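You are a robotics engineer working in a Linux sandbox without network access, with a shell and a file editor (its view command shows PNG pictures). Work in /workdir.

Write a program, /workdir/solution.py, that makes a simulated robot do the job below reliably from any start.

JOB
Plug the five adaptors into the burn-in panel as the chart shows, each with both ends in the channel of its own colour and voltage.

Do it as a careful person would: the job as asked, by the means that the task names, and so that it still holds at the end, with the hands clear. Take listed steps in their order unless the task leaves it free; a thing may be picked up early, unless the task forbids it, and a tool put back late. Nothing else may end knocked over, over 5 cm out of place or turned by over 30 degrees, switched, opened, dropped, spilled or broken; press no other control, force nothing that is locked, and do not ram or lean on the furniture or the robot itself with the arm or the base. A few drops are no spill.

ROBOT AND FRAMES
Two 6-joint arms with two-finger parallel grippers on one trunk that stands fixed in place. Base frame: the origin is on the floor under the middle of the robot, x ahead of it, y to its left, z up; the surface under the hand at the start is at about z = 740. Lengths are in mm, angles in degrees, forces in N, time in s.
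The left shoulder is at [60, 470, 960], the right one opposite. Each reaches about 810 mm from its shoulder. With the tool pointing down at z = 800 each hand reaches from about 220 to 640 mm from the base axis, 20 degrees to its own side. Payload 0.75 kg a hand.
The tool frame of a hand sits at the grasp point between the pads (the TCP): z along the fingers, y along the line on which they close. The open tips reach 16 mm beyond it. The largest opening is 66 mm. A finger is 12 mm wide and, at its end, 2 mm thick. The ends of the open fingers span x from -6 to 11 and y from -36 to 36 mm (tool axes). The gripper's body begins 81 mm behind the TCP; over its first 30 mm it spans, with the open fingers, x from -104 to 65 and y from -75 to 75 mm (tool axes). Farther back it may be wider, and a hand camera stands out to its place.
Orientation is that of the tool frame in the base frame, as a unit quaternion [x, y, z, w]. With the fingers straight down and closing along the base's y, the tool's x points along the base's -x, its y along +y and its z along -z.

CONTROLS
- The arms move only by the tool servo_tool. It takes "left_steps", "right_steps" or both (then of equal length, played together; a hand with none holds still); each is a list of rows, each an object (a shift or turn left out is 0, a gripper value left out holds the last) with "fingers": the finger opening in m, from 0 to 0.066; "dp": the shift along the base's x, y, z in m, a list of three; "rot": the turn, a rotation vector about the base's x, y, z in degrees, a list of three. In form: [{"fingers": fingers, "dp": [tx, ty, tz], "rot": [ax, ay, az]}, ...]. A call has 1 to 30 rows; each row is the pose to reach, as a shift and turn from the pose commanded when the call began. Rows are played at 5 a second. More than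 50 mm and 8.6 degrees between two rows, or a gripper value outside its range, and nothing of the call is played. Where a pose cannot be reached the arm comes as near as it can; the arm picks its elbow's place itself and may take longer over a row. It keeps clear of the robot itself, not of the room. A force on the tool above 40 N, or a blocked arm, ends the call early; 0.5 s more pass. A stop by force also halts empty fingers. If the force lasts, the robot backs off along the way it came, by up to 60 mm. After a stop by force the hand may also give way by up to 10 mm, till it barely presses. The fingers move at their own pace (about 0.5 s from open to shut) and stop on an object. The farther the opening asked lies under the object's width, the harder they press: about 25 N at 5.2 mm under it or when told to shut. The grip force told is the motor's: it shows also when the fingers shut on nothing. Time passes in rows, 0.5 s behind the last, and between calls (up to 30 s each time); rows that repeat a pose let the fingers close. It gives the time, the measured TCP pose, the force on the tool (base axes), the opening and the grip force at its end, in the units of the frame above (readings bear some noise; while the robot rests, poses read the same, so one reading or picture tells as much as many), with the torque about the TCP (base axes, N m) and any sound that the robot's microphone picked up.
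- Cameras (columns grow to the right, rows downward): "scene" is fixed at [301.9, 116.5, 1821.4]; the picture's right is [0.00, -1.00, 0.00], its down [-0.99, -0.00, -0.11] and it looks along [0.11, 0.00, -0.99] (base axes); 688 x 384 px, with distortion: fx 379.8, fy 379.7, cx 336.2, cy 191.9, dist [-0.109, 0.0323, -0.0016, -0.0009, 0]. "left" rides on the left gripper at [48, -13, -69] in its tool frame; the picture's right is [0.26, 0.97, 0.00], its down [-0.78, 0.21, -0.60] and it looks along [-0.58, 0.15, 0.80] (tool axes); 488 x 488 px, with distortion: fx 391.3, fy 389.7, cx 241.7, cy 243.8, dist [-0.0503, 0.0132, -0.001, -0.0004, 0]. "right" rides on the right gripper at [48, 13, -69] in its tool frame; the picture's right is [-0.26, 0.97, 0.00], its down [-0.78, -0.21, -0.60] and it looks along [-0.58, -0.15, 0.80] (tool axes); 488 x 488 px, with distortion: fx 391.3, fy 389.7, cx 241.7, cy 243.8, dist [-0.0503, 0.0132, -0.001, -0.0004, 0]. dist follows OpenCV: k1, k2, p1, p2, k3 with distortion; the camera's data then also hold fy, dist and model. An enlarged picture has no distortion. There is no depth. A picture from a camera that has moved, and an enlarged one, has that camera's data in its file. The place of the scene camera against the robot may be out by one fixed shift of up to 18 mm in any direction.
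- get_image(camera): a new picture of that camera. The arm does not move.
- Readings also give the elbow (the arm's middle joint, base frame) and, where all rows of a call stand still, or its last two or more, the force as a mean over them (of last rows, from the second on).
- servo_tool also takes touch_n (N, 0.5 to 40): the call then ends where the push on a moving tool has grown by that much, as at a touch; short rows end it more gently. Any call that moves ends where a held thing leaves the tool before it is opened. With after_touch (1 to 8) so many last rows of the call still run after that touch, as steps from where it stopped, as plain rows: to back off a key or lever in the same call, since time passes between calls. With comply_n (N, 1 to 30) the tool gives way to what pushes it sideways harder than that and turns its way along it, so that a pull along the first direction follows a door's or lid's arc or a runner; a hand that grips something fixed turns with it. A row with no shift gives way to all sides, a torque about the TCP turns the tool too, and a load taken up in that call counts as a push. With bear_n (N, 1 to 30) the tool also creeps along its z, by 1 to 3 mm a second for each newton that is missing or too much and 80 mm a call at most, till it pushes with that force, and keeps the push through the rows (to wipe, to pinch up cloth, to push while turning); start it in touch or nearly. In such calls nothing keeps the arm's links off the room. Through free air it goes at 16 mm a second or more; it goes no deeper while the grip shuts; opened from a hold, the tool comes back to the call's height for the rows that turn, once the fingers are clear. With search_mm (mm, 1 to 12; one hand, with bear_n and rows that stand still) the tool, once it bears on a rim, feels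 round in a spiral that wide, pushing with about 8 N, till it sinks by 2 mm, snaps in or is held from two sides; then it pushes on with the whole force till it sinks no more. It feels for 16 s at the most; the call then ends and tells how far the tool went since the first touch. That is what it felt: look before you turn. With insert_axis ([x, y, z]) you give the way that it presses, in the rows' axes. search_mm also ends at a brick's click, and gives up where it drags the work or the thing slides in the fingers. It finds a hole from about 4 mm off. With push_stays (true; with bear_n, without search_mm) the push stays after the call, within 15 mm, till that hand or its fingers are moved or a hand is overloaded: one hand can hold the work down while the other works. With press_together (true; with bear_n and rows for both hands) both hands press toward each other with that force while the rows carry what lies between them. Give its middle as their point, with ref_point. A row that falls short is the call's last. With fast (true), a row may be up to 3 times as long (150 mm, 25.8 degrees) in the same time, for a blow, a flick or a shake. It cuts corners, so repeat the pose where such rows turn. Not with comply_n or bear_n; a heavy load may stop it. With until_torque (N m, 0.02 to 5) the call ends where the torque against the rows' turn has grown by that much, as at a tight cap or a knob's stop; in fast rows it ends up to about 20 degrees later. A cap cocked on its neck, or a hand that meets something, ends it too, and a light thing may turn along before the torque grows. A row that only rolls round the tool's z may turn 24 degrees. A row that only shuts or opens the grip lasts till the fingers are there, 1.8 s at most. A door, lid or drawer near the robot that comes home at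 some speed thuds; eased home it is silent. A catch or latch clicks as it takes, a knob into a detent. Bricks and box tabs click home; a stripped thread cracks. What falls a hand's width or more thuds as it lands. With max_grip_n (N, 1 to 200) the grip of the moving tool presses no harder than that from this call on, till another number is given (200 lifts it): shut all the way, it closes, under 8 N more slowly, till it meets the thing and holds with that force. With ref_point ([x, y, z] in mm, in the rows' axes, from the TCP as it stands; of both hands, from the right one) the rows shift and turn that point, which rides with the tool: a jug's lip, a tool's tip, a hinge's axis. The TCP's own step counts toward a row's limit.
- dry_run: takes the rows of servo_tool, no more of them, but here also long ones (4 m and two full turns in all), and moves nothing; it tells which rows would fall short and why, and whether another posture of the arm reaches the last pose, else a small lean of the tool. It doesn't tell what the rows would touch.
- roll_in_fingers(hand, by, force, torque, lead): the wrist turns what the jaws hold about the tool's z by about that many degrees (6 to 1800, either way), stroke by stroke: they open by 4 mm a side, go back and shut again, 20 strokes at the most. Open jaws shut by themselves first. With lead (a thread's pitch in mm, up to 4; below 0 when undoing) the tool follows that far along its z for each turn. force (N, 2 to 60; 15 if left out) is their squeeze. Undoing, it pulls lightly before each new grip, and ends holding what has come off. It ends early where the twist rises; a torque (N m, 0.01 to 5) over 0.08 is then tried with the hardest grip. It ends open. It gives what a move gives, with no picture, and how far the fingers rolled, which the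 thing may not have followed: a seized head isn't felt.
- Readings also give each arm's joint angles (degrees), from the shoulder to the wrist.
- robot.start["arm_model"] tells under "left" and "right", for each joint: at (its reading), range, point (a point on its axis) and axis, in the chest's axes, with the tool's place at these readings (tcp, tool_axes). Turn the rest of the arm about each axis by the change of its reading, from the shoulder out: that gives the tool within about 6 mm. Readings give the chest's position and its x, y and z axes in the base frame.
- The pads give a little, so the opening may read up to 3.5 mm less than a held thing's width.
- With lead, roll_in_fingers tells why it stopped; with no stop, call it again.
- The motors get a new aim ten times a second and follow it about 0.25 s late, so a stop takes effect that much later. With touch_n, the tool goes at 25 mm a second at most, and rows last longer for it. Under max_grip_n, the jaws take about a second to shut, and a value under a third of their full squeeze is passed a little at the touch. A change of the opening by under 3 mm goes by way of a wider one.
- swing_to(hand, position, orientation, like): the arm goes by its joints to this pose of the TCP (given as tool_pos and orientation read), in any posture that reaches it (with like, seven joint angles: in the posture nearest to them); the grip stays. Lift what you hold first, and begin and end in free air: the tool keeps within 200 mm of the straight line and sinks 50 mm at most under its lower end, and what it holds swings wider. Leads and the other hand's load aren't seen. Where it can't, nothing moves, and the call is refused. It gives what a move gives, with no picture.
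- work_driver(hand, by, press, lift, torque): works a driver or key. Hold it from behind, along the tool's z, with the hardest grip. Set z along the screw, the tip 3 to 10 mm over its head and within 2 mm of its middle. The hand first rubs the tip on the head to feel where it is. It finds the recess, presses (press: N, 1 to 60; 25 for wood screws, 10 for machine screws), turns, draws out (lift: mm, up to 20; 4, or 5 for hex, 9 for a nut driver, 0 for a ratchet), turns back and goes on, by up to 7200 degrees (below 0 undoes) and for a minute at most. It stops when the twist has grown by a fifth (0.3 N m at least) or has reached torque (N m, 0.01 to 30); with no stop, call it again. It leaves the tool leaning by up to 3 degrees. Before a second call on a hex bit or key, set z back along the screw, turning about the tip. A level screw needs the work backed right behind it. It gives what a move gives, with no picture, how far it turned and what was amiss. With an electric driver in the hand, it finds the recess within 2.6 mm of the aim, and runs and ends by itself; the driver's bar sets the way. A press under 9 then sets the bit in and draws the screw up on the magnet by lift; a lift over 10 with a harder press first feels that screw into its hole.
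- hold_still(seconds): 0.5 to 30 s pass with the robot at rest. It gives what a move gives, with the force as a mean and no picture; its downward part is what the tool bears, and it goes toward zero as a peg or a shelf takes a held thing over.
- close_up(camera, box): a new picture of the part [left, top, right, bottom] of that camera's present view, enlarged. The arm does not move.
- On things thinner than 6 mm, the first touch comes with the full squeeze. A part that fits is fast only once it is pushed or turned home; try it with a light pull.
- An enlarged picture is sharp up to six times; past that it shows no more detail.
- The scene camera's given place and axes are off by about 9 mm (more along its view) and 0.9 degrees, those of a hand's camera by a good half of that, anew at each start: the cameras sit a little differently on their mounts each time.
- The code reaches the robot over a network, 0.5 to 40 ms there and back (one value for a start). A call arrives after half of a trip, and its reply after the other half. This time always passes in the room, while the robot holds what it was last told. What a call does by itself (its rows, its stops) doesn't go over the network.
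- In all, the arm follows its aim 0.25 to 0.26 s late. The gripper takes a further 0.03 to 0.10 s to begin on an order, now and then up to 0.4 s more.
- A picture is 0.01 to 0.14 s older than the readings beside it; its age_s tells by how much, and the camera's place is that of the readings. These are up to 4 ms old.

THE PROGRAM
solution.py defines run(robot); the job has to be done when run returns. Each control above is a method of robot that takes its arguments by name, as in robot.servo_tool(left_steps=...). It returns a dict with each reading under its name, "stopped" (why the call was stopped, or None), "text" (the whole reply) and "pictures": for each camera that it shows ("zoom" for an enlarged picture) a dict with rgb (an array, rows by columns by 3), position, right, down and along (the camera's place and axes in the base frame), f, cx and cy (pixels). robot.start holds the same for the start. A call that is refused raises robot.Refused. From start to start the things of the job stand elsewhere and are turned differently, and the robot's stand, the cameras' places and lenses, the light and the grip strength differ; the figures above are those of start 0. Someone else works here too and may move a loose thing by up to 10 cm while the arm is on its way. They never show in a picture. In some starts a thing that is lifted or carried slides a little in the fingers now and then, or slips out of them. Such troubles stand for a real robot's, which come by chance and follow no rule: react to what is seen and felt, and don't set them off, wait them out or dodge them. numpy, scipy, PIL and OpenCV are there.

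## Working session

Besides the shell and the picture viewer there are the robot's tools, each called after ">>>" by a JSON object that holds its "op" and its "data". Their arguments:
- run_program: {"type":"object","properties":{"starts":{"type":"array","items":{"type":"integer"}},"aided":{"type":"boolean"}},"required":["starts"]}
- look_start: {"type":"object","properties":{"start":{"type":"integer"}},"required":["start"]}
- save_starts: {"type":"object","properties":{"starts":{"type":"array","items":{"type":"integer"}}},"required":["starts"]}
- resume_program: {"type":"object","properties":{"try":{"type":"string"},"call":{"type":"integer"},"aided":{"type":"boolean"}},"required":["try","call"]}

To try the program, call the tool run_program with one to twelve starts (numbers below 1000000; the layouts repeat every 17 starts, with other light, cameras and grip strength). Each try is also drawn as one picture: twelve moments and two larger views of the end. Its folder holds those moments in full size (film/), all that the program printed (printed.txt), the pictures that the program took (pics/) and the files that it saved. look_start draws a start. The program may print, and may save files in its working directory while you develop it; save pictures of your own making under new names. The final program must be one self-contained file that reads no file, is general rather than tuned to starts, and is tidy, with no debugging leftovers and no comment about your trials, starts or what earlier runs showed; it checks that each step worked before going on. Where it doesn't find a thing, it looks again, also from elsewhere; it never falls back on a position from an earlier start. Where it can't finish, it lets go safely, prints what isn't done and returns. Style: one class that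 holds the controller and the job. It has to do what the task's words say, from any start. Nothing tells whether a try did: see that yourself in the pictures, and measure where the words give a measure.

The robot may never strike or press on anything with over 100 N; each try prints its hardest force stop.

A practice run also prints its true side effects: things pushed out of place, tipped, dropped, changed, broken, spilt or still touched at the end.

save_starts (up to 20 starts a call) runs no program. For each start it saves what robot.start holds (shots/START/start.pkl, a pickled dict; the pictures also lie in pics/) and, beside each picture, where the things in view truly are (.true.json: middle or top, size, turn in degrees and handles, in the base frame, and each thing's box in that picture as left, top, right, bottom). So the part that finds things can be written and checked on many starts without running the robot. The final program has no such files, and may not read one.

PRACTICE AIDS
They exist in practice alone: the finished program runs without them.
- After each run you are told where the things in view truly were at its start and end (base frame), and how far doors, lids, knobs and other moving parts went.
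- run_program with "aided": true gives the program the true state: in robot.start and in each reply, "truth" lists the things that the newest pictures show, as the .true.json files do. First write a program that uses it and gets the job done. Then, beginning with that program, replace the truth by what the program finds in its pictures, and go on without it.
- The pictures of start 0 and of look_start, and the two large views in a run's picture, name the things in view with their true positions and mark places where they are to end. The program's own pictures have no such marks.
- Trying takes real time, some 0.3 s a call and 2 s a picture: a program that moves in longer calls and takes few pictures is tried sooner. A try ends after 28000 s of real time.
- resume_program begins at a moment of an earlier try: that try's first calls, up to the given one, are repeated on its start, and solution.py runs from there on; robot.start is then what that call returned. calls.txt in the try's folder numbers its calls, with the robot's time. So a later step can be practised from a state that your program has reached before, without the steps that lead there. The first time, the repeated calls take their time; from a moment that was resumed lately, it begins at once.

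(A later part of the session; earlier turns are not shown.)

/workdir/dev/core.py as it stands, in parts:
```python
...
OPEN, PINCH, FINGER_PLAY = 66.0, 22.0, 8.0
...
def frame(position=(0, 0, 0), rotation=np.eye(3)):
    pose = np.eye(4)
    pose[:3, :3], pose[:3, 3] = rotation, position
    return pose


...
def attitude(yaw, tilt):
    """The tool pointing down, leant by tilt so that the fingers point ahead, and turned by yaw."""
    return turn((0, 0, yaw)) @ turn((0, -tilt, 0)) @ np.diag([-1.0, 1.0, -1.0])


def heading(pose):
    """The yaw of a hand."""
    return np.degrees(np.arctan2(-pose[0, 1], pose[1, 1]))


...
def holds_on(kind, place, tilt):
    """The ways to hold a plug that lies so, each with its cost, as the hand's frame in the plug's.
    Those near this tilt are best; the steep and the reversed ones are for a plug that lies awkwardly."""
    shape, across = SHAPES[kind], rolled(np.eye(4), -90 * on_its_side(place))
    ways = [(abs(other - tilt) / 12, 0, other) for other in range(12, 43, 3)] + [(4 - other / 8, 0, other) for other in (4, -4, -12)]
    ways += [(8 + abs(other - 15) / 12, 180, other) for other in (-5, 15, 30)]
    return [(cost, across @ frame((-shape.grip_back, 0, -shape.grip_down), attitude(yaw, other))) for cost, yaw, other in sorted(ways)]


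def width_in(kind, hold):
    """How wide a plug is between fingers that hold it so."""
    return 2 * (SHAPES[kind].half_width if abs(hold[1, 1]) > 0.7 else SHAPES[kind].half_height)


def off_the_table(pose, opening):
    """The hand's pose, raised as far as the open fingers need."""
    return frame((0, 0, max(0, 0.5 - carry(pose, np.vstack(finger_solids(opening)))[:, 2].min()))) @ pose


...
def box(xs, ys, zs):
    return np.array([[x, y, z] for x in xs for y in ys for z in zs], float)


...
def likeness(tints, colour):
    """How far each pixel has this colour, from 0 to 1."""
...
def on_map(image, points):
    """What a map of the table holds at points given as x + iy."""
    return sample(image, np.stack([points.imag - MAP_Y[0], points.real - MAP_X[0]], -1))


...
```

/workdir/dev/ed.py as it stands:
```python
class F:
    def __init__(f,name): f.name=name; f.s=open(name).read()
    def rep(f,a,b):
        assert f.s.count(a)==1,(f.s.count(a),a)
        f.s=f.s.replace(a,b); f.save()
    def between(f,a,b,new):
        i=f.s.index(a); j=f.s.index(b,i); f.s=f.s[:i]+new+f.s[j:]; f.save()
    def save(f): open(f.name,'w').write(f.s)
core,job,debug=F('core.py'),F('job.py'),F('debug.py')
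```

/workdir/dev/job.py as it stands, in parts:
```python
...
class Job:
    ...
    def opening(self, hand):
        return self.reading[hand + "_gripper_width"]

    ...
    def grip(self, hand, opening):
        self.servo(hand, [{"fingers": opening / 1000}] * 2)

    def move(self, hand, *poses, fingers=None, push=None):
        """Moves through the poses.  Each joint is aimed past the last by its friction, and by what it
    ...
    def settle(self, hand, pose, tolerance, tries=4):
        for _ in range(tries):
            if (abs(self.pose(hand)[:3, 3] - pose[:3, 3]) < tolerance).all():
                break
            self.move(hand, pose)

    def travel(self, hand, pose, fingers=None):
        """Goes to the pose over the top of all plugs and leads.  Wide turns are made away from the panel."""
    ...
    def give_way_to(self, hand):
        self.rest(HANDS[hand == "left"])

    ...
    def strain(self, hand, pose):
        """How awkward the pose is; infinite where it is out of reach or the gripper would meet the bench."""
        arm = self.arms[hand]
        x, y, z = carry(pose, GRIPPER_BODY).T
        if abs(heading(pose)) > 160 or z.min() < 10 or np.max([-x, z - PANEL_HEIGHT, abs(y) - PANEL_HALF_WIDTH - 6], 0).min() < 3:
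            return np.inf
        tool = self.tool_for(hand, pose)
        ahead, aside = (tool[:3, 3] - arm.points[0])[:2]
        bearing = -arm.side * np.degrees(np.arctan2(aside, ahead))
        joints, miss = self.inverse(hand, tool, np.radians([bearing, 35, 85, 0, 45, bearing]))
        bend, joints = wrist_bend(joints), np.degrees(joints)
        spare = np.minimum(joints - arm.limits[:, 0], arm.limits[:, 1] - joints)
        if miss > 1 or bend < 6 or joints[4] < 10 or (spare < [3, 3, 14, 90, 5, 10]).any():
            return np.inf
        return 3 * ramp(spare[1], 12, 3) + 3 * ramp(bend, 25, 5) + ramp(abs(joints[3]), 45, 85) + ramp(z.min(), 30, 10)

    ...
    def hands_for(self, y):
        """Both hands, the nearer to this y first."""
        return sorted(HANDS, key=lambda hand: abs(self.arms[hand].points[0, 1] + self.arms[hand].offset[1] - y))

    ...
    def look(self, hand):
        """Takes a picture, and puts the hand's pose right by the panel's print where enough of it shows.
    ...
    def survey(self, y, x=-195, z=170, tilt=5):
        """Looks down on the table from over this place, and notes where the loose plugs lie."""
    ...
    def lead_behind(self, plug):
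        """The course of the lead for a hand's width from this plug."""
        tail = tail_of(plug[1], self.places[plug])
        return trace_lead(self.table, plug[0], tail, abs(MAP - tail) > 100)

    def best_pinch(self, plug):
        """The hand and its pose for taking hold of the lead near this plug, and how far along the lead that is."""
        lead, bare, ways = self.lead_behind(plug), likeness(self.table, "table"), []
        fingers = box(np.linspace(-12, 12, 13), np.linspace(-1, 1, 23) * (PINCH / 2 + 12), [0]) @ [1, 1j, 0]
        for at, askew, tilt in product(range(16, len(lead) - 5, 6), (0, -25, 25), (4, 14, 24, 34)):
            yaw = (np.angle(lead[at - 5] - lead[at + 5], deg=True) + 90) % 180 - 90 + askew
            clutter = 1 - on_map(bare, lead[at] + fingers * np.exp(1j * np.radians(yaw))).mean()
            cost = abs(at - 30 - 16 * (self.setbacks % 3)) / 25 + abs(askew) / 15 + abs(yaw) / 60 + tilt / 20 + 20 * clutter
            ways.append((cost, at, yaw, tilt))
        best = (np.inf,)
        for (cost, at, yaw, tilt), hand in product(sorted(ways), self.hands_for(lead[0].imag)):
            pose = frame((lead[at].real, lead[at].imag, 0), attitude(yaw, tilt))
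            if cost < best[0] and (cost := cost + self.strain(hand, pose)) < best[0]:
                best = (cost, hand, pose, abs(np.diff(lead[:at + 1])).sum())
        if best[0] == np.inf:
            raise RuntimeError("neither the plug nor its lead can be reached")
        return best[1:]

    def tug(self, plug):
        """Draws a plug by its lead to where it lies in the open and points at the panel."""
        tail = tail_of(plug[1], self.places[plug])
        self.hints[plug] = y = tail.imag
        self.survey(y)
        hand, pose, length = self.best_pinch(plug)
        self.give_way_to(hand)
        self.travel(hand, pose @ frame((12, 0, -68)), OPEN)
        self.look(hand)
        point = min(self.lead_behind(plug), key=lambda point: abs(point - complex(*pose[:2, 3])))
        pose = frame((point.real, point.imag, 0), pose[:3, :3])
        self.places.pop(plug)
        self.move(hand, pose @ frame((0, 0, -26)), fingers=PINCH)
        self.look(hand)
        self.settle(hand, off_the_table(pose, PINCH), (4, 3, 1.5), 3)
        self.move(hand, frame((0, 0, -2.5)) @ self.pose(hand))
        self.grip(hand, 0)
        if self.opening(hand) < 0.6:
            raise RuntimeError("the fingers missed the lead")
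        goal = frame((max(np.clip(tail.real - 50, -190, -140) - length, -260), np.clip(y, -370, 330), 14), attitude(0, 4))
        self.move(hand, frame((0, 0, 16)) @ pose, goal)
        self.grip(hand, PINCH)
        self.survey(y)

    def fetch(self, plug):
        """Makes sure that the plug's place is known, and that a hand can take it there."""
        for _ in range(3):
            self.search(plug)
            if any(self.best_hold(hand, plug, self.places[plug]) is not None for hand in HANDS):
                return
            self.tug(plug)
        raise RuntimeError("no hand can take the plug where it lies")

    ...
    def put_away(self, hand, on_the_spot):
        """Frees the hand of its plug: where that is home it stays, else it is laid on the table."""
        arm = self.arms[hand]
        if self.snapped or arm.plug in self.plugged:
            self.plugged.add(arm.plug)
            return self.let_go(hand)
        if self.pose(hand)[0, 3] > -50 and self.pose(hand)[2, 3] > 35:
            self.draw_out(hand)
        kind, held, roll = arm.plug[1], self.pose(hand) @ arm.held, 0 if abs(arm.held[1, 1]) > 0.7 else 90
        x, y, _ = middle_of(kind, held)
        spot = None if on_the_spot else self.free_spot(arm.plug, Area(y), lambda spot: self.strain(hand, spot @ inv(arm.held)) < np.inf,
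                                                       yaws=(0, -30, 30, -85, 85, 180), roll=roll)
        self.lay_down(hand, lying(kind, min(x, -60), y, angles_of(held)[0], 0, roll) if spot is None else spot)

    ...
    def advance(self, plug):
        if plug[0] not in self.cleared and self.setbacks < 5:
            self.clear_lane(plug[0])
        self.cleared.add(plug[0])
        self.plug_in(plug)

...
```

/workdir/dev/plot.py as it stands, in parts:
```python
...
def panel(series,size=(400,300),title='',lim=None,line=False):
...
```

>>> {"op": "run_program", "data": {"starts": [22,32,19]}}

```text
start 22: the program ran to its end; ended at 158 s after 150 calls; force stops 0; side effects: none; picture: runs/020_start22/film.png
truly, at the start (base frame, mm): adaptor lead middle [327.0, 214.0, 743.0]; mains adaptor middle [454.0, 261.0, 752.0], turned -82.0 degrees; barrel plug middle [465.0, 210.0, 746.0], turned -82.0 degrees; adaptor lead middle [348.0, 389.0, 743.0]; mains adaptor middle [469.0, 447.0, 752.0], turned -76.0 degrees; barrel plug middle [485.0, 397.0, 746.0], turned -76.0 degrees; adaptor lead middle [342.0, 30.0, 743.0]; mains adaptor middle [473.0, 62.0, 752.0], turned -88.0 degrees; barrel plug middle [479.0, 11.0, 746.0], turned -88.0 degrees; adaptor lead middle [353.0, -69.0, 743.0]; mains adaptor middle [486.0, -52.0, 752.0], turned -94.0 degrees; barrel plug middle [486.0, -104.0, 746.0], turned -94.0 degrees; adaptor lead middle [300.0, 133.0, 743.0]; mains adaptor middle [431.0, 164.0, 752.0], turned -88.0 degrees; barrel plug middle [436.0, 112.0, 746.0], turned -88.0 degrees; earth bar middle [390.0, -375.0, 753.0], turned -90.0 degrees
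truly, at the end (base frame, mm): adaptor lead middle [274.0, 217.0, 743.0]; mains adaptor middle [404.0, 262.0, 752.0], turned -90.0 degrees; barrel plug middle [410.0, 207.0, 746.0], turned -84.0 degrees; adaptor lead middle [293.0, 393.0, 743.0]; mains adaptor middle [418.0, 441.0, 752.0], turned -89.0 degrees; barrel plug middle [430.0, 390.0, 746.0], turned -87.0 degrees; adaptor lead middle [291.0, 23.0, 743.0]; mains adaptor middle [421.0, 65.0, 752.0], turned -89.0 degrees; barrel plug middle [427.0, 7.0, 746.0], turned -89.0 degrees; adaptor lead middle [298.0, -76.0, 743.0]; mains adaptor middle [434.0, -49.0, 752.0], turned -96.0 degrees; barrel plug middle [429.0, -102.0, 746.0], turned -90.0 degrees; adaptor lead middle [253.0, 130.0, 743.0]; mains adaptor middle [389.0, 165.0, 752.0], turned -90.0 degrees; barrel plug middle [384.0, 111.0, 746.0], turned -89.0 degrees; bus bar middle [358.0, -375.0, 755.0], turned -90.0 degrees
('white', 'mains') (-73 133 12 y8) -> (-122 132 12 y1)
('white', 'load') (-65 81 7 y8) -> (-121 79 6 y7)
('blue', 'mains') (-58 320 12 y14) -> (-109 311 12 y1)
('blue', 'load') (-46 269 7 y14) -> (-100 261 6 y4)
('black', 'mains') (-53 -66 12 y3) -> (-106 -64 12 y1)
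('black', 'load') (-52 -119 7 y2) -> (-104 -122 6 y2)
('yellow', 'mains') (-40 -183 12 y-4) -> (-93 -181 12 y-6)
('yellow', 'load') (-45 -235 7 y-4) -> (-102 -232 7 y0)
('red', 'mains') (-96 35 12 y2) -> (-137 36 12 y0)
('red', 'load') (-94 -17 7 y2) -> (-147 -19 7 y1)

start 32: the program ran to its end; ended at 170 s after 149 calls; force stops 0; side effects: none; picture: runs/020_start32/film.png
truly, at the start (base frame, mm): adaptor lead middle [358.0, 270.0, 743.0]; mains adaptor middle [489.0, 303.0, 752.0], turned -87.0 degrees; barrel plug middle [495.0, 251.0, 746.0], turned -88.0 degrees; adaptor lead middle [366.0, 445.0, 743.0]; mains adaptor middle [494.0, 407.0, 752.0], turned -118.0 degrees; barrel plug middle [473.0, 359.0, 746.0], turned -118.0 degrees; adaptor lead middle [345.0, -56.0, 744.0]; mains adaptor middle [434.0, 45.0, 752.0], turned -53.0 degrees; barrel plug middle [468.0, 6.0, 746.0], turned -53.0 degrees; adaptor lead middle [308.0, -110.0, 743.0]; mains adaptor middle [442.0, -110.0, 752.0], turned -100.0 degrees; barrel plug middle [436.0, -162.0, 746.0], turned -100.0 degrees; adaptor lead middle [341.0, 152.0, 743.0]; mains adaptor middle [469.0, 196.0, 752.0], turned -83.0 degrees; barrel plug middle [479.0, 144.0, 746.0], turned -83.0 degrees
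truly, at the end (base frame, mm): adaptor lead middle [301.0, 267.0, 743.0]; mains adaptor middle [438.0, 303.0, 752.0], turned -91.0 degrees; barrel plug middle [431.0, 248.0, 746.0], turned -89.0 degrees; adaptor lead middle [300.0, 405.0, 743.0]; mains adaptor middle [440.0, 421.0, 752.0], turned -98.0 degrees; barrel plug middle [425.0, 369.0, 746.0], turned -91.0 degrees; adaptor lead middle [286.0, -37.0, 744.0]; mains adaptor middle [388.0, 29.0, 752.0], turned -79.0 degrees; barrel plug middle [426.0, -9.0, 746.0], turned -85.0 degrees; adaptor lead middle [257.0, -114.0, 744.0]; mains adaptor middle [393.0, -105.0, 752.0], turned -95.0 degrees; barrel plug middle [385.0, -158.0, 746.0], turned -95.0 degrees; adaptor lead middle [291.0, 151.0, 743.0]; mains adaptor middle [417.0, 195.0, 752.0], turned -90.0 degrees; barrel plug middle [429.0, 139.0, 746.0], turned -90.0 degrees; bus bar middle [358.0, -375.0, 755.0], turned -90.0 degrees
('white', 'mains') (-38 173 12 y2) -> (-89 173 12 y-1)
('white', 'load') (-36 121 7 y1) -> (-100 119 6 y1)
('blue', 'mains') (-33 270 12 y-29) -> (-87 289 12 y-8)
('blue', 'load') (-59 226 6 y-24) -> (-105 239 6 y-1)
('black', 'mains') (-99 -79 16 y36 p2 r88) -> (-139 -97 12 y11)
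('black', 'load') (-65 -118 7 y37) -> (-105 -140 6 y-3)
('yellow', 'mains') (-85 -242 12 y-10) -> (-134 -237 12 y-5)
('yellow', 'load') (-95 -294 7 y-11) -> (-145 -289 6 y-5)
('red', 'mains') (-57 67 12 y7) -> (-110 65 12 y-1)
('red', 'load') (-52 15 7 y7) -> (-102 9 6 y1)

start 19: the program ran to its end; ended at 155 s after 146 calls; force stops 0; side effects: none; picture: runs/020_start19/film.png
truly, at the start (base frame, mm): adaptor lead middle [315.0, 326.0, 743.0]; mains adaptor middle [448.0, 302.0, 752.0], turned -112.0 degrees; barrel plug middle [432.0, 252.0, 746.0], turned -112.0 degrees; adaptor lead middle [355.0, 354.0, 744.0]; mains adaptor middle [469.0, 426.0, 752.0], turned -70.0 degrees; barrel plug middle [491.0, 379.0, 746.0], turned -69.0 degrees; adaptor lead middle [314.0, -27.0, 743.0]; mains adaptor middle [442.0, 23.0, 752.0], turned -79.0 degrees; barrel plug middle [449.0, -28.0, 746.0], turned -84.0 degrees; adaptor lead middle [310.0, -99.0, 744.0]; mains adaptor middle [444.0, -95.0, 752.0], turned -99.0 degrees; barrel plug middle [440.0, -147.0, 746.0], turned -100.0 degrees; adaptor lead middle [309.0, 169.0, 743.0]; mains adaptor middle [441.0, 196.0, 752.0], turned -90.0 degrees; barrel plug middle [445.0, 144.0, 746.0], turned -90.0 degrees; bus bar middle [358.0, -375.0, 755.0], turned -90.0 degrees
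truly, at the end (base frame, mm): adaptor lead middle [263.0, 289.0, 743.0]; mains adaptor middle [403.0, 310.0, 752.0], turned -94.0 degrees; barrel plug middle [390.0, 260.0, 746.0], turned -89.0 degrees; adaptor lead middle [305.0, 354.0, 744.0]; mains adaptor middle [420.0, 416.0, 752.0], turned -86.0 degrees; barrel plug middle [435.0, 371.0, 746.0], turned -94.0 degrees; adaptor lead middle [262.0, -26.0, 743.0]; mains adaptor middle [389.0, 20.0, 752.0], turned -89.0 degrees; barrel plug middle [399.0, -32.0, 746.0], turned -93.0 degrees; adaptor lead middle [258.0, -118.0, 743.0]; mains adaptor middle [393.0, -90.0, 752.0], turned -94.0 degrees; barrel plug middle [390.0, -141.0, 746.0], turned -90.0 degrees; adaptor lead middle [258.0, 160.0, 743.0]; mains adaptor middle [390.0, 197.0, 752.0], turned -91.0 degrees; barrel plug middle [393.0, 145.0, 746.0], turned -88.0 degrees; bus bar middle [358.0, -375.0, 755.0], turned -90.0 degrees
('white', 'mains') (-80 167 12 y-22) -> (-124 179 12 y-5)
('white', 'load') (-95 117 6 y-22) -> (-141 131 6 y1)
('blue', 'mains') (-59 301 12 y21) -> (-107 287 12 y4)
('blue', 'load') (-40 251 7 y20) -> (-96 241 6 y-4)
('black', 'mains') (-84 -104 12 y10) -> (-138 -109 12 y2)
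('black', 'load') (-82 -157 7 y6) -> (-132 -162 6 y-2)
('yellow', 'mains') (-82 -227 12 y-9) -> (-134 -222 12 y-4)
('yellow', 'load') (-91 -279 7 y-9) -> (-140 -271 6 y0)
('red', 'mains') (-86 66 12 y0) -> (-137 67 12 y-1)
('red', 'load') (-86 15 6 y1) -> (-138 15 6 y2)
```

```bash
cd /workdir/dev; cat > e.py <<'E'
from ed import *
core.rep('''    Those near this tilt are best; the steep and the reversed ones are for a plug that lies awkwardly."""''','''    Those near this tilt are best; the steep ones are for a plug that lies near the robot."""''')
core.between('''    ways = [(abs(other - tilt)''','''def width_in''','''    ways = [(abs(other - tilt) / 12, other) for other in range(12, 43, 3)] + [(4 - other / 8, other) for other in (4, -4, -12)]
    return [(cost, across @ frame((-shape.grip_back, 0, -shape.grip_down), attitude(0, other))) for cost, other in sorted(ways)]


''')
job.rep("abs(heading(pose)) > 160","abs(heading(pose)) > 115")
job.rep("yaws=(0, -30, 30, -85, 85, 180)","yaws=(0, -30, 30, -85, 85)")
job.between('''    def best_pinch(self''','''    def fetch(self''','''    def best_pinch(self, plug):
        """The hand and its pose for taking hold of the lead near this plug, and the pose to which it is to draw it."""
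        lead, bare, ways = self.lead_behind(plug), likeness(self.table, "table"), []
        fingers = box(np.linspace(-12, 12, 13), np.linspace(-1, 1, 23) * (PINCH / 2 + 12), [0]) @ [1, 1j, 0]
        for at, askew, tilt in product(range(16, len(lead) - 5, 6), (0, -25, 25), (4, 14, 24, 34)):
            course = np.angle(lead[at - 5] - lead[at + 5], deg=True)
            yaw = course + askew - 180 * np.sign(course) * (abs(course) > 120)
            clutter = 1 - on_map(bare, lead[at] + fingers * np.exp(1j * np.radians(yaw))).mean()
            cost = abs(at - 30 - 16 * (self.setbacks % 3)) / 25 + abs(askew) / 15 + abs(yaw) / 60 + tilt / 20 + 20 * clutter
            x = max(np.clip(lead[0].real - 50, -190, -140) - abs(lead[at] - lead[0]), -260)
            goal = frame((x, np.clip(lead[0].imag, -370, 330), 8), attitude(np.clip(yaw - course, -90, 90), 4))
            ways.append((cost, frame((lead[at].real, lead[at].imag, 0), attitude(yaw, tilt)), goal))
        best = (np.inf,)
        for (cost, pose, goal), hand in product(sorted(ways, key=lambda way: way[0]), self.hands_for(lead[0].imag)):
            if cost < best[0] and (cost := cost + self.strain(hand, pose) + min(self.strain(hand, goal), 10)) < best[0]:
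                best = (cost, hand, pose, goal)
        if best[0] == np.inf:
            raise RuntimeError("neither the plug nor its lead can be reached")
        return best[1:]

    def tug(self, plug):
        """Draws a plug by its lead to where it lies in the open and points at the panel."""
        self.hints[plug] = y = self.places[plug][1, 3]
        self.survey(y)
        hand, pose, goal = self.best_pinch(plug)
        self.give_way_to(hand)
        self.travel(hand, pose @ frame((12, 0, -68)), OPEN)
        self.look(hand)
        point = min(self.lead_behind(plug), key=lambda point: abs(point - complex(*pose[:2, 3])))
        pose = frame((point.real, point.imag, 0), pose[:3, :3])
        self.places.pop(plug)
        self.move(hand, pose @ frame((0, 0, -26)), fingers=PINCH)
        self.look(hand)
        self.settle(hand, off_the_table(pose, PINCH), (4, 3, 1.5), 3)
        self.move(hand, frame((0, 0, -2.5)) @ self.pose(hand))
        self.grip(hand, 0)
        if self.opening(hand) < 0.6:
            raise RuntimeError("the fingers missed the lead")
        self.move(hand, frame((0, 0, 28)) @ pose, frame((15, 0, 22)) @ goal, goal)
        self.grip(hand, PINCH)
        self.survey(y)

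''')
job.rep('''        if plug[0] not in self.cleared and self.setbacks < 5:
''','''        if self.setbacks % 4 == 3:
            self.tug(plug)
        if plug[0] not in self.cleared and self.setbacks < 5:
''')
E
python e.py; cat core.py job.py debug.py > ../solution.py; python lint.py
```

```text
undefined {'EXPERIMENT'}
no attr set()
unused {'npic', '_'}
```

>>> {"op": "run_program", "data": {"starts": [36,39,49,35,38,44,45,46,47,48,50,37]}}

```text
start 36: the program ran to its end; ended at 554 s after 519 calls; force stops 0; side effects: none; picture: runs/021_start36/film.png
truly, at the start (base frame, mm): adaptor lead middle [315.0, 326.0, 743.0]; mains adaptor middle [448.0, 302.0, 752.0], turned -112.0 degrees; barrel plug middle [432.0, 252.0, 746.0], turned -112.0 degrees; adaptor lead middle [355.0, 354.0, 744.0]; mains adaptor middle [469.0, 426.0, 752.0], turned -70.0 degrees; barrel plug middle [491.0, 379.0, 746.0], turned -69.0 degrees; adaptor lead middle [314.0, -27.0, 743.0]; mains adaptor middle [442.0, 23.0, 752.0], turned -79.0 degrees; barrel plug middle [449.0, -28.0, 746.0], turned -84.0 degrees; adaptor lead middle [310.0, -99.0, 744.0]; mains adaptor middle [444.0, -95.0, 752.0], turned -99.0 degrees; barrel plug middle [440.0, -147.0, 746.0], turned -100.0 degrees; adaptor lead middle [309.0, 169.0, 743.0]; mains adaptor middle [441.0, 196.0, 752.0], turned -90.0 degrees; barrel plug middle [445.0, 144.0, 746.0], turned -90.0 degrees
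truly, at the end (base frame, mm): adaptor lead middle [410.0, 349.0, 763.0]; mains adaptor middle [527.0, 408.0, 795.0], turned -90.0 degrees; barrel plug middle [531.0, 348.0, 795.0], turned -89.0 degrees; adaptor lead middle [425.0, 301.0, 770.0]; mains adaptor middle [527.0, 284.0, 795.0], turned -89.0 degrees; barrel plug middle [531.0, 224.0, 795.0], turned -91.0 degrees; adaptor lead middle [399.0, 135.0, 768.0]; mains adaptor middle [527.0, 160.0, 796.0], turned -89.0 degrees; barrel plug middle [531.0, 100.0, 795.0], turned -89.0 degrees; adaptor lead middle [399.0, 10.0, 768.0]; mains adaptor middle [527.0, 36.0, 795.0], turned -90.0 degrees; barrel plug middle [531.0, -24.0, 795.0], turned -91.0 degrees; adaptor lead middle [400.0, -126.0, 765.0]; mains adaptor middle [527.0, -88.0, 795.0], turned -90.0 degrees; barrel plug middle [531.0, -148.0, 795.0], turned -91.0 degrees; bus bar middle [358.0, -375.0, 755.0], turned -90.0 degrees
blue load: the plug is not where it was
All five adaptors are plugged in.

start 39: the program ran to its end; ended at 521 s after 496 calls; force stops 1, the hardest at 40 N; side effects: none; picture: runs/021_start39/film.png
truly, at the start (base frame, mm): adaptor lead middle [327.0, 214.0, 743.0]; mains adaptor middle [454.0, 261.0, 752.0], turned -82.0 degrees; barrel plug middle [465.0, 210.0, 746.0], turned -82.0 degrees; adaptor lead middle [348.0, 389.0, 743.0]; mains adaptor middle [469.0, 447.0, 752.0], turned -76.0 degrees; barrel plug middle [485.0, 397.0, 746.0], turned -76.0 degrees; adaptor lead middle [342.0, 30.0, 743.0]; mains adaptor middle [473.0, 62.0, 752.0], turned -88.0 degrees; barrel plug middle [479.0, 11.0, 746.0], turned -88.0 degrees; adaptor lead middle [353.0, -69.0, 743.0]; mains adaptor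 middle [486.0, -52.0, 752.0], turned -94.0 degrees; barrel plug middle [486.0, -104.0, 746.0], turned -94.0 degrees; adaptor lead middle [300.0, 133.0, 743.0]; mains adaptor middle [431.0, 164.0, 752.0], turned -88.0 degrees; barrel plug middle [436.0, 112.0, 746.0], turned -88.0 degrees
truly, at the end (base frame, mm): adaptor lead middle [399.0, 382.0, 767.0]; mains adaptor middle [527.0, 408.0, 795.0], turned -90.0 degrees; barrel plug middle [531.0, 348.0, 795.0], turned -90.0 degrees; adaptor lead middle [399.0, 250.0, 766.0]; mains adaptor middle [527.0, 284.0, 795.0], turned -90.0 degrees; barrel plug middle [530.0, 224.0, 795.0], turned -90.0 degrees; adaptor lead middle [399.0, 133.0, 767.0]; mains adaptor middle [527.0, 160.0, 795.0], turned -90.0 degrees; barrel plug middle [531.0, 100.0, 795.0], turned -89.0 degrees; adaptor lead middle [399.0, 10.0, 767.0]; mains adaptor middle [527.0, 36.0, 795.0], turned -89.0 degrees; barrel plug middle [531.0, -24.0, 795.0], turned -91.0 degrees; adaptor lead middle [400.0, -134.0, 766.0]; mains adaptor middle [527.0, -88.0, 795.0], turned -90.0 degrees; barrel plug middle [531.0, -148.0, 795.0], turned -91.0 degrees; bus bar middle [358.0, -375.0, 755.0], turned -90.0 degrees
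blue load: stopped in row 1 (left hand): the force on the tool passed its limit at 40 N (the readings are from after the stop); the commanded pose is now the measured one
All five adaptors are plugged in.

start 49: the program ran to its end; ended at 583 s after 538 calls; force stops 0; side effects: none; picture: runs/021_start49/film.png
truly, at the start (base frame, mm): adaptor lead middle [358.0, 270.0, 743.0]; mains adaptor middle [489.0, 303.0, 752.0], turned -87.0 degrees; barrel plug middle [495.0, 251.0, 746.0], turned -88.0 degrees; adaptor lead middle [366.0, 445.0, 743.0]; mains adaptor middle [494.0, 406.0, 752.0], turned -118.0 degrees; barrel plug middle [473.0, 359.0, 746.0], turned -118.0 degrees; adaptor lead middle [345.0, -56.0, 744.0]; mains adaptor middle [434.0, 45.0, 752.0], turned -53.0 degrees; barrel plug middle [468.0, 6.0, 746.0], turned -53.0 degrees; adaptor lead middle [308.0, -110.0, 743.0]; mains adaptor middle [442.0, -110.0, 752.0], turned -100.0 degrees; barrel plug middle [436.0, -162.0, 746.0], turned -100.0 degrees; adaptor lead middle [341.0, 152.0, 743.0]; mains adaptor middle [469.0, 195.0, 752.0], turned -83.0 degrees; barrel plug middle [479.0, 144.0, 746.0], turned -83.0 degrees; bus bar middle [358.0, -375.0, 755.0], turned -90.0 degrees
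truly, at the end (base frame, mm): adaptor lead middle [399.0, 381.0, 767.0]; mains adaptor middle [527.0, 408.0, 795.0], turned -90.0 degrees; barrel plug middle [531.0, 348.0, 795.0], turned -90.0 degrees; adaptor lead middle [399.0, 253.0, 767.0]; mains adaptor middle [527.0, 284.0, 795.0], turned -89.0 degrees; barrel plug middle [531.0, 224.0, 795.0], turned -89.0 degrees; adaptor lead middle [399.0, 133.0, 766.0]; mains adaptor middle [527.0, 160.0, 795.0], turned -89.0 degrees; barrel plug middle [531.0, 100.0, 795.0], turned -89.0 degrees; adaptor lead middle [416.0, 9.0, 765.0]; mains adaptor middle [527.0, 36.0, 795.0], turned -89.0 degrees; barrel plug middle [531.0, -24.0, 795.0], turned -90.0 degrees; adaptor lead middle [399.0, -116.0, 766.0]; mains adaptor middle [527.0, -88.0, 795.0], turned -90.0 degrees; barrel plug middle [531.0, -148.0, 795.0], turned -90.0 degrees; bus bar middle [358.0, -375.0, 755.0], turned -90.0 degrees
All five adaptors are plugged in.

start 35: the program ran to its end; ended at 508 s after 478 calls; force stops 0; side effects: none; picture: runs/021_start35/film.png
truly, at the start (base frame, mm): adaptor lead middle [360.0, 326.0, 743.0]; mains adaptor middle [487.0, 282.0, 752.0], turned -121.0 degrees; barrel plug middle [463.0, 235.0, 746.0], turned -121.0 degrees; adaptor lead middle [335.0, 433.0, 743.0]; mains adaptor middle [470.0, 429.0, 752.0], turned -103.0 degrees; barrel plug middle [462.0, 378.0, 746.0], turned -103.0 degrees; adaptor lead middle [304.0, -24.0, 743.0]; mains adaptor middle [425.0, 35.0, 752.0], turned -75.0 degrees; barrel plug middle [442.0, -14.0, 746.0], turned -76.0 degrees; adaptor lead middle [294.0, -97.0, 744.0]; mains adaptor middle [428.0, -122.0, 752.0], turned -113.0 degrees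; barrel plug middle [410.0, -170.0, 746.0], turned -114.0 degrees; adaptor lead middle [342.0, 116.0, 743.0]; mains adaptor middle [471.0, 154.0, 752.0], turned -86.0 degrees; barrel plug middle [479.0, 102.0, 746.0], turned -86.0 degrees
truly, at the end (base frame, mm): adaptor lead middle [399.0, 382.0, 767.0]; mains adaptor middle [527.0, 408.0, 795.0], turned -90.0 degrees; barrel plug middle [531.0, 348.0, 795.0], turned -90.0 degrees; adaptor lead middle [400.0, 264.0, 767.0]; mains adaptor middle [527.0, 284.0, 795.0], turned -89.0 degrees; barrel plug middle [531.0, 224.0, 795.0], turned -90.0 degrees; adaptor lead middle [399.0, 136.0, 767.0]; mains adaptor middle [527.0, 160.0, 795.0], turned -90.0 degrees; barrel plug middle [531.0, 100.0, 795.0], turned -90.0 degrees; adaptor lead middle [399.0, 10.0, 767.0]; mains adaptor middle [527.0, 36.0, 795.0], turned -90.0 degrees; barrel plug middle [531.0, -24.0, 795.0], turned -90.0 degrees; adaptor lead middle [399.0, -125.0, 767.0]; mains adaptor middle [527.0, -88.0, 795.0], turned -91.0 degrees; barrel plug middle [531.0, -148.0, 795.0], turned -91.0 degrees; bus bar middle [358.0, -375.0, 755.0], turned -90.0 degrees
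All five adaptors are plugged in.

start 38: the program ran to its end; ended at 465 s after 442 calls; force stops 0; side effects: none; picture: runs/021_start38/film.png
truly, at the start (base frame, mm): adaptor lead middle [270.0, 238.0, 744.0]; mains adaptor middle [404.0, 255.0, 752.0], turned -96.0 degrees; barrel plug middle [404.0, 203.0, 746.0], turned -94.0 degrees; adaptor lead middle [355.0, 307.0, 743.0]; mains adaptor middle [478.0, 371.0, 752.0], turned -73.0 degrees; barrel plug middle [489.0, 319.0, 746.0], turned -70.0 degrees; adaptor lead middle [312.0, -26.0, 743.0]; mains adaptor middle [431.0, 37.0, 752.0], turned -74.0 degrees; barrel plug middle [449.0, -12.0, 746.0], turned -74.0 degrees; adaptor lead middle [272.0, -113.0, 743.0]; mains adaptor middle [402.0, -78.0, 752.0], turned -87.0 degrees; barrel plug middle [409.0, -129.0, 746.0], turned -87.0 degrees; adaptor lead middle [361.0, 139.0, 743.0]; mains adaptor middle [491.0, 172.0, 752.0], turned -88.0 degrees; barrel plug middle [497.0, 120.0, 746.0], turned -88.0 degrees
truly, at the end (base frame, mm): adaptor lead middle [399.0, 381.0, 767.0]; mains adaptor middle [527.0, 408.0, 795.0], turned -90.0 degrees; barrel plug middle [531.0, 348.0, 795.0], turned -90.0 degrees; adaptor lead middle [400.0, 264.0, 767.0]; mains adaptor middle [527.0, 284.0, 795.0], turned -90.0 degrees; barrel plug middle [531.0, 224.0, 795.0], turned -89.0 degrees; adaptor lead middle [399.0, 134.0, 767.0]; mains adaptor middle [527.0, 160.0, 795.0], turned -89.0 degrees; barrel plug middle [531.0, 100.0, 795.0], turned -89.0 degrees; adaptor lead middle [399.0, 8.0, 767.0]; mains adaptor middle [527.0, 35.0, 795.0], turned -89.0 degrees; barrel plug middle [531.0, -24.0, 795.0], turned -90.0 degrees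; adaptor lead middle [400.0, -126.0, 767.0]; mains adaptor middle [527.0, -88.0, 795.0], turned -90.0 degrees; barrel plug middle [530.0, -148.0, 795.0], turned -91.0 degrees; bus bar middle [358.0, -375.0, 755.0], turned -90.0 degrees
All five adaptors are plugged in.

start 44: the program ran to its end; ended at 511 s after 482 calls; force stops 0; side effects: none; picture: runs/021_start44/film.png
truly, at the start (base frame, mm): adaptor lead middle [347.0, 198.0, 743.0]; mains adaptor middle [453.0, 268.0, 752.0], turned -55.0 degrees; barrel plug middle [485.0, 228.0, 746.0], turned -55.0 degrees; adaptor lead middle [325.0, 383.0, 743.0]; mains adaptor middle [444.0, 446.0, 752.0], turned -74.0 degrees; barrel plug middle [462.0, 397.0, 746.0], turned -74.0 degrees; adaptor lead middle [307.0, -37.0, 743.0]; mains adaptor middle [424.0, 30.0, 752.0], turned -72.0 degrees; barrel plug middle [444.0, -19.0, 746.0], turned -72.0 degrees; adaptor lead middle [346.0, -211.0, 743.0]; mains adaptor middle [455.0, -150.0, 752.0], turned -58.0 degrees; barrel plug middle [486.0, -192.0, 746.0], turned -58.0 degrees; adaptor lead middle [302.0, 115.0, 743.0]; mains adaptor middle [429.0, 161.0, 752.0], turned -81.0 degrees; barrel plug middle [440.0, 110.0, 746.0], turned -81.0 degrees; bus bar middle [358.0, -375.0, 755.0], turned -90.0 degrees
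truly, at the end (base frame, mm): adaptor lead middle [403.0, 400.0, 767.0]; mains adaptor middle [527.0, 408.0, 795.0], turned -90.0 degrees; barrel plug middle [531.0, 348.0, 795.0], turned -90.0 degrees; adaptor lead middle [399.0, 252.0, 767.0]; mains adaptor middle [527.0, 284.0, 795.0], turned -89.0 degrees; barrel plug middle [531.0, 224.0, 795.0], turned -90.0 degrees; adaptor lead middle [399.0, 136.0, 767.0]; mains adaptor middle [527.0, 160.0, 795.0], turned -89.0 degrees; barrel plug middle [531.0, 99.0, 795.0], turned -88.0 degrees; adaptor lead middle [404.0, 31.0, 767.0]; mains adaptor middle [527.0, 36.0, 795.0], turned -89.0 degrees; barrel plug middle [531.0, -24.0, 795.0], turned -90.0 degrees; adaptor lead middle [399.0, -111.0, 766.0]; mains adaptor middle [526.0, -88.0, 795.0], turned -91.0 degrees; barrel plug middle [531.0, -148.0, 795.0], turned -90.0 degrees; bus bar middle [358.0, -375.0, 755.0], turned -90.0 degrees
All five adaptors are plugged in.

start 45: the program ran to its end; ended at 528 s after 493 calls; force stops 0; side effects: none; picture: runs/021_start45/film.png
truly, at the start (base frame, mm): adaptor lead middle [292.0, 213.0, 744.0]; mains adaptor middle [421.0, 248.0, 752.0], turned -84.0 degrees; barrel plug middle [430.0, 197.0, 746.0], turned -88.0 degrees; adaptor lead middle [276.0, 379.0, 743.0]; mains adaptor middle [406.0, 415.0, 752.0], turned -86.0 degrees; barrel plug middle [413.0, 363.0, 746.0], turned -86.0 degrees; adaptor lead middle [316.0, 52.0, 743.0]; mains adaptor middle [440.0, -1.0, 752.0], turned -125.0 degrees; barrel plug middle [414.0, -46.0, 746.0], turned -125.0 degrees; adaptor lead middle [344.0, -99.0, 743.0]; mains adaptor middle [478.0, -111.0, 752.0], turned -106.0 degrees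; barrel plug middle [467.0, -161.0, 746.0], turned -107.0 degrees; adaptor lead middle [330.0, 176.0, 743.0]; mains adaptor middle [460.0, 138.0, 752.0], turned -118.0 degrees; barrel plug middle [439.0, 91.0, 746.0], turned -118.0 degrees
truly, at the end (base frame, mm): adaptor lead middle [399.0, 381.0, 767.0]; mains adaptor middle [527.0, 408.0, 795.0], turned -90.0 degrees; barrel plug middle [531.0, 348.0, 795.0], turned -90.0 degrees; adaptor lead middle [399.0, 249.0, 767.0]; mains adaptor middle [527.0, 284.0, 795.0], turned -90.0 degrees; barrel plug middle [530.0, 224.0, 795.0], turned -89.0 degrees; adaptor lead middle [399.0, 137.0, 767.0]; mains adaptor middle [527.0, 160.0, 795.0], turned -90.0 degrees; barrel plug middle [531.0, 100.0, 795.0], turned -89.0 degrees; adaptor lead middle [399.0, 9.0, 767.0]; mains adaptor middle [527.0, 36.0, 795.0], turned -90.0 degrees; barrel plug middle [530.0, -25.0, 795.0], turned -88.0 degrees; adaptor lead middle [400.0, -126.0, 765.0]; mains adaptor middle [527.0, -88.0, 795.0], turned -91.0 degrees; barrel plug middle [531.0, -148.0, 795.0], turned -91.0 degrees; bus bar middle [358.0, -375.0, 755.0], turned -90.0 degrees
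All five adaptors are plugged in.

start 46: the program ran to its end; ended at 488 s after 461 calls; force stops 0; side effects: none; picture: runs/021_start46/film.png
truly, at the start (base frame, mm): adaptor lead middle [310.0, 210.0, 743.0]; mains adaptor middle [441.0, 245.0, 752.0], turned -87.0 degrees; barrel plug middle [448.0, 194.0, 746.0], turned -87.0 degrees; adaptor lead middle [320.0, 359.0, 743.0]; mains adaptor middle [450.0, 393.0, 752.0], turned -87.0 degrees; barrel plug middle [457.0, 342.0, 746.0], turned -87.0 degrees; adaptor lead middle [287.0, -36.0, 743.0]; mains adaptor middle [409.0, 23.0, 752.0], turned -76.0 degrees; barrel plug middle [425.0, -26.0, 746.0], turned -76.0 degrees; adaptor lead middle [346.0, -142.0, 743.0]; mains adaptor middle [474.0, -100.0, 752.0], turned -83.0 degrees; barrel plug middle [483.0, -151.0, 746.0], turned -83.0 degrees; adaptor lead middle [315.0, 91.0, 743.0]; mains adaptor middle [442.0, 137.0, 752.0], turned -82.0 degrees; barrel plug middle [453.0, 86.0, 746.0], turned -82.0 degrees
truly, at the end (base frame, mm): adaptor lead middle [399.0, 382.0, 767.0]; mains adaptor middle [527.0, 408.0, 795.0], turned -90.0 degrees; barrel plug middle [531.0, 348.0, 795.0], turned -90.0 degrees; adaptor lead middle [399.0, 248.0, 767.0]; mains adaptor middle [527.0, 284.0, 795.0], turned -89.0 degrees; barrel plug middle [531.0, 224.0, 795.0], turned -90.0 degrees; adaptor lead middle [399.0, 134.0, 768.0]; mains adaptor middle [527.0, 160.0, 795.0], turned -90.0 degrees; barrel plug middle [531.0, 100.0, 795.0], turned -89.0 degrees; adaptor lead middle [399.0, 9.0, 767.0]; mains adaptor middle [527.0, 36.0, 795.0], turned -89.0 degrees; barrel plug middle [531.0, -24.0, 795.0], turned -90.0 degrees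; adaptor lead middle [399.0, -127.0, 766.0]; mains adaptor middle [527.0, -88.0, 795.0], turned -91.0 degrees; barrel plug middle [531.0, -148.0, 795.0], turned -91.0 degrees; bus bar middle [358.0, -375.0, 755.0], turned -90.0 degrees
All five adaptors are plugged in.

start 47: the program ran to its end; ended at 527 s after 494 calls; force stops 0; side effects: none; picture: runs/021_start47/film.png
truly, at the start (base frame, mm): adaptor lead middle [289.0, 189.0, 744.0]; mains adaptor middle [399.0, 264.0, 752.0], turned -62.0 degrees; barrel plug middle [421.0, 226.0, 746.0], turned -64.0 degrees; adaptor lead middle [319.0, 325.0, 743.0]; mains adaptor middle [418.0, 416.0, 752.0], turned -59.0 degrees; barrel plug middle [448.0, 373.0, 746.0], turned -59.0 degrees; adaptor lead middle [301.0, -11.0, 745.0]; mains adaptor middle [444.0, 30.0, 752.0], turned -94.0 degrees; barrel plug middle [413.0, 6.0, 746.0], turned -65.0 degrees; adaptor lead middle [365.0, -213.0, 743.0]; mains adaptor middle [461.0, -118.0, 752.0], turned -57.0 degrees; barrel plug middle [492.0, -160.0, 746.0], turned -57.0 degrees; adaptor lead middle [338.0, 169.0, 744.0]; mains adaptor middle [473.0, 170.0, 752.0], turned -101.0 degrees; barrel plug middle [467.0, 118.0, 746.0], turned -101.0 degrees; bus bar middle [358.0, -375.0, 755.0], turned -90.0 degrees
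truly, at the end (base frame, mm): adaptor lead middle [399.0, 382.0, 767.0]; mains adaptor middle [527.0, 408.0, 795.0], turned -90.0 degrees; barrel plug middle [531.0, 348.0, 795.0], turned -90.0 degrees; adaptor lead middle [399.0, 249.0, 767.0]; mains adaptor middle [527.0, 284.0, 795.0], turned -90.0 degrees; barrel plug middle [531.0, 224.0, 795.0], turned -90.0 degrees; adaptor lead middle [399.0, 133.0, 767.0]; mains adaptor middle [526.0, 159.0, 795.0], turned -89.0 degrees; barrel plug middle [530.0, 100.0, 795.0], turned -89.0 degrees; adaptor lead middle [399.0, 10.0, 767.0]; mains adaptor middle [527.0, 36.0, 795.0], turned -89.0 degrees; barrel plug middle [531.0, -24.0, 795.0], turned -91.0 degrees; adaptor lead middle [399.0, -120.0, 766.0]; mains adaptor middle [527.0, -88.0, 795.0], turned -90.0 degrees; barrel plug middle [531.0, -148.0, 795.0], turned -91.0 degrees; bus bar middle [358.0, -375.0, 755.0], turned -90.0 degrees
blue mains: the plug slipped out of the fingers
All five adaptors are plugged in.

start 48: the program ran to its end; ended at 493 s after 470 calls; force stops 0; side effects: none; picture: runs/021_start48/film.png
truly, at the start (base frame, mm): adaptor lead middle [317.0, 301.0, 743.0]; mains adaptor middle [447.0, 267.0, 752.0], turned -116.0 degrees; barrel plug middle [427.0, 219.0, 746.0], turned -116.0 degrees; adaptor lead middle [325.0, 442.0, 743.0]; mains adaptor middle [459.0, 425.0, 752.0], turned -109.0 degrees; barrel plug middle [446.0, 375.0, 746.0], turned -109.0 degrees; adaptor lead middle [275.0, 25.0, 743.0]; mains adaptor middle [408.0, 46.0, 752.0], turned -93.0 degrees; barrel plug middle [410.0, -6.0, 746.0], turned -93.0 degrees; adaptor lead middle [343.0, -111.0, 743.0]; mains adaptor middle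 [474.0, -78.0, 752.0], turned -87.0 degrees; barrel plug middle [480.0, -130.0, 746.0], turned -87.0 degrees; adaptor lead middle [300.0, 141.0, 743.0]; mains adaptor middle [435.0, 146.0, 752.0], turned -99.0 degrees; barrel plug middle [430.0, 95.0, 746.0], turned -99.0 degrees
truly, at the end (base frame, mm): adaptor lead middle [399.0, 383.0, 767.0]; mains adaptor middle [527.0, 408.0, 795.0], turned -90.0 degrees; barrel plug middle [531.0, 348.0, 795.0], turned -90.0 degrees; adaptor lead middle [399.0, 247.0, 767.0]; mains adaptor middle [527.0, 284.0, 795.0], turned -89.0 degrees; barrel plug middle [531.0, 224.0, 795.0], turned -89.0 degrees; adaptor lead middle [399.0, 137.0, 768.0]; mains adaptor middle [527.0, 160.0, 796.0], turned -90.0 degrees; barrel plug middle [531.0, 100.0, 795.0], turned -89.0 degrees; adaptor lead middle [399.0, 10.0, 766.0]; mains adaptor middle [527.0, 36.0, 795.0], turned -90.0 degrees; barrel plug middle [531.0, -24.0, 795.0], turned -91.0 degrees; adaptor lead middle [400.0, -123.0, 767.0]; mains adaptor middle [527.0, -88.0, 795.0], turned -90.0 degrees; barrel plug middle [531.0, -148.0, 795.0], turned -90.0 degrees; bus bar middle [358.0, -375.0, 755.0], turned -90.0 degrees
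All five adaptors are plugged in.

start 50: the program ran to its end; ended at 527 s after 488 calls; force stops 0; side effects: none; picture: runs/021_start50/film.png
truly, at the start (base frame, mm): adaptor lead middle [296.0, 289.0, 743.0]; mains adaptor middle [430.0, 309.0, 752.0], turned -93.0 degrees; barrel plug middle [430.0, 257.0, 746.0], turned -93.0 degrees; adaptor lead middle [289.0, 396.0, 743.0]; mains adaptor middle [422.0, 412.0, 752.0], turned -95.0 degrees; barrel plug middle [422.0, 360.0, 746.0], turned -95.0 degrees; adaptor lead middle [312.0, 22.0, 744.0]; mains adaptor middle [448.0, 15.0, 752.0], turned -102.0 degrees; barrel plug middle [437.0, -35.0, 746.0], turned -104.0 degrees; adaptor lead middle [343.0, -113.0, 743.0]; mains adaptor middle [473.0, -148.0, 752.0], turned -117.0 degrees; barrel plug middle [453.0, -196.0, 746.0], turned -117.0 degrees; adaptor lead middle [332.0, 77.0, 743.0]; mains adaptor middle [432.0, 167.0, 752.0], turned -60.0 degrees; barrel plug middle [462.0, 124.0, 746.0], turned -60.0 degrees
truly, at the end (base frame, mm): adaptor lead middle [399.0, 382.0, 767.0]; mains adaptor middle [527.0, 408.0, 795.0], turned -90.0 degrees; barrel plug middle [531.0, 348.0, 795.0], turned -90.0 degrees; adaptor lead middle [399.0, 261.0, 766.0]; mains adaptor middle [527.0, 284.0, 795.0], turned -89.0 degrees; barrel plug middle [531.0, 224.0, 795.0], turned -89.0 degrees; adaptor lead middle [399.0, 136.0, 767.0]; mains adaptor middle [527.0, 160.0, 795.0], turned -90.0 degrees; barrel plug middle [531.0, 100.0, 795.0], turned -89.0 degrees; adaptor lead middle [399.0, 8.0, 766.0]; mains adaptor middle [526.0, 35.0, 795.0], turned -89.0 degrees; barrel plug middle [531.0, -24.0, 795.0], turned -90.0 degrees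; adaptor lead middle [426.0, -111.0, 765.0]; mains adaptor middle [527.0, -88.0, 796.0], turned -90.0 degrees; barrel plug middle [531.0, -148.0, 795.0], turned -90.0 degrees; bus bar middle [358.0, -375.0, 755.0], turned -90.0 degrees
All five adaptors are plugged in.

start 37: the program ran to its end; ended at 535 s after 510 calls; force stops 1, the hardest at 40 N; side effects: none; picture: runs/021_start37/film.png
truly, at the start (base frame, mm): adaptor lead middle [360.0, 270.0, 743.0]; mains adaptor middle [492.0, 297.0, 752.0], turned -90.0 degrees; barrel plug middle [496.0, 245.0, 746.0], turned -90.0 degrees; adaptor lead middle [324.0, 384.0, 743.0]; mains adaptor middle [453.0, 420.0, 752.0], turned -86.0 degrees; barrel plug middle [461.0, 369.0, 746.0], turned -86.0 degrees; adaptor lead middle [341.0, -20.0, 743.0]; mains adaptor middle [473.0, 6.0, 752.0], turned -90.0 degrees; barrel plug middle [477.0, -46.0, 746.0], turned -90.0 degrees; adaptor lead middle [270.0, -134.0, 743.0]; mains adaptor middle [402.0, -107.0, 752.0], turned -90.0 degrees; barrel plug middle [406.0, -159.0, 746.0], turned -90.0 degrees; adaptor lead middle [336.0, 129.0, 743.0]; mains adaptor middle [471.0, 127.0, 752.0], turned -103.0 degrees; barrel plug middle [463.0, 75.0, 746.0], turned -103.0 degrees
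truly, at the end (base frame, mm): adaptor lead middle [399.0, 383.0, 767.0]; mains adaptor middle [527.0, 408.0, 795.0], turned -90.0 degrees; barrel plug middle [531.0, 348.0, 795.0], turned -90.0 degrees; adaptor lead middle [399.0, 254.0, 767.0]; mains adaptor middle [527.0, 284.0, 795.0], turned -89.0 degrees; barrel plug middle [531.0, 224.0, 795.0], turned -90.0 degrees; adaptor lead middle [399.0, 137.0, 767.0]; mains adaptor middle [527.0, 160.0, 795.0], turned -89.0 degrees; barrel plug middle [531.0, 100.0, 795.0], turned -89.0 degrees; adaptor lead middle [399.0, 8.0, 768.0]; mains adaptor middle [527.0, 36.0, 795.0], turned -90.0 degrees; barrel plug middle [531.0, -24.0, 795.0], turned -91.0 degrees; adaptor lead middle [399.0, -130.0, 766.0]; mains adaptor middle [527.0, -88.0, 795.0], turned -90.0 degrees; barrel plug middle [531.0, -148.0, 795.0], turned -91.0 degrees; bus bar middle [358.0, -375.0, 755.0], turned -90.0 degrees
blue load: stopped in row 1 (left hand): the force on the tool passed its limit at 40 N (the readings are from after the stop); the commanded pose is now the measured one
All five adaptors are plugged in.
```

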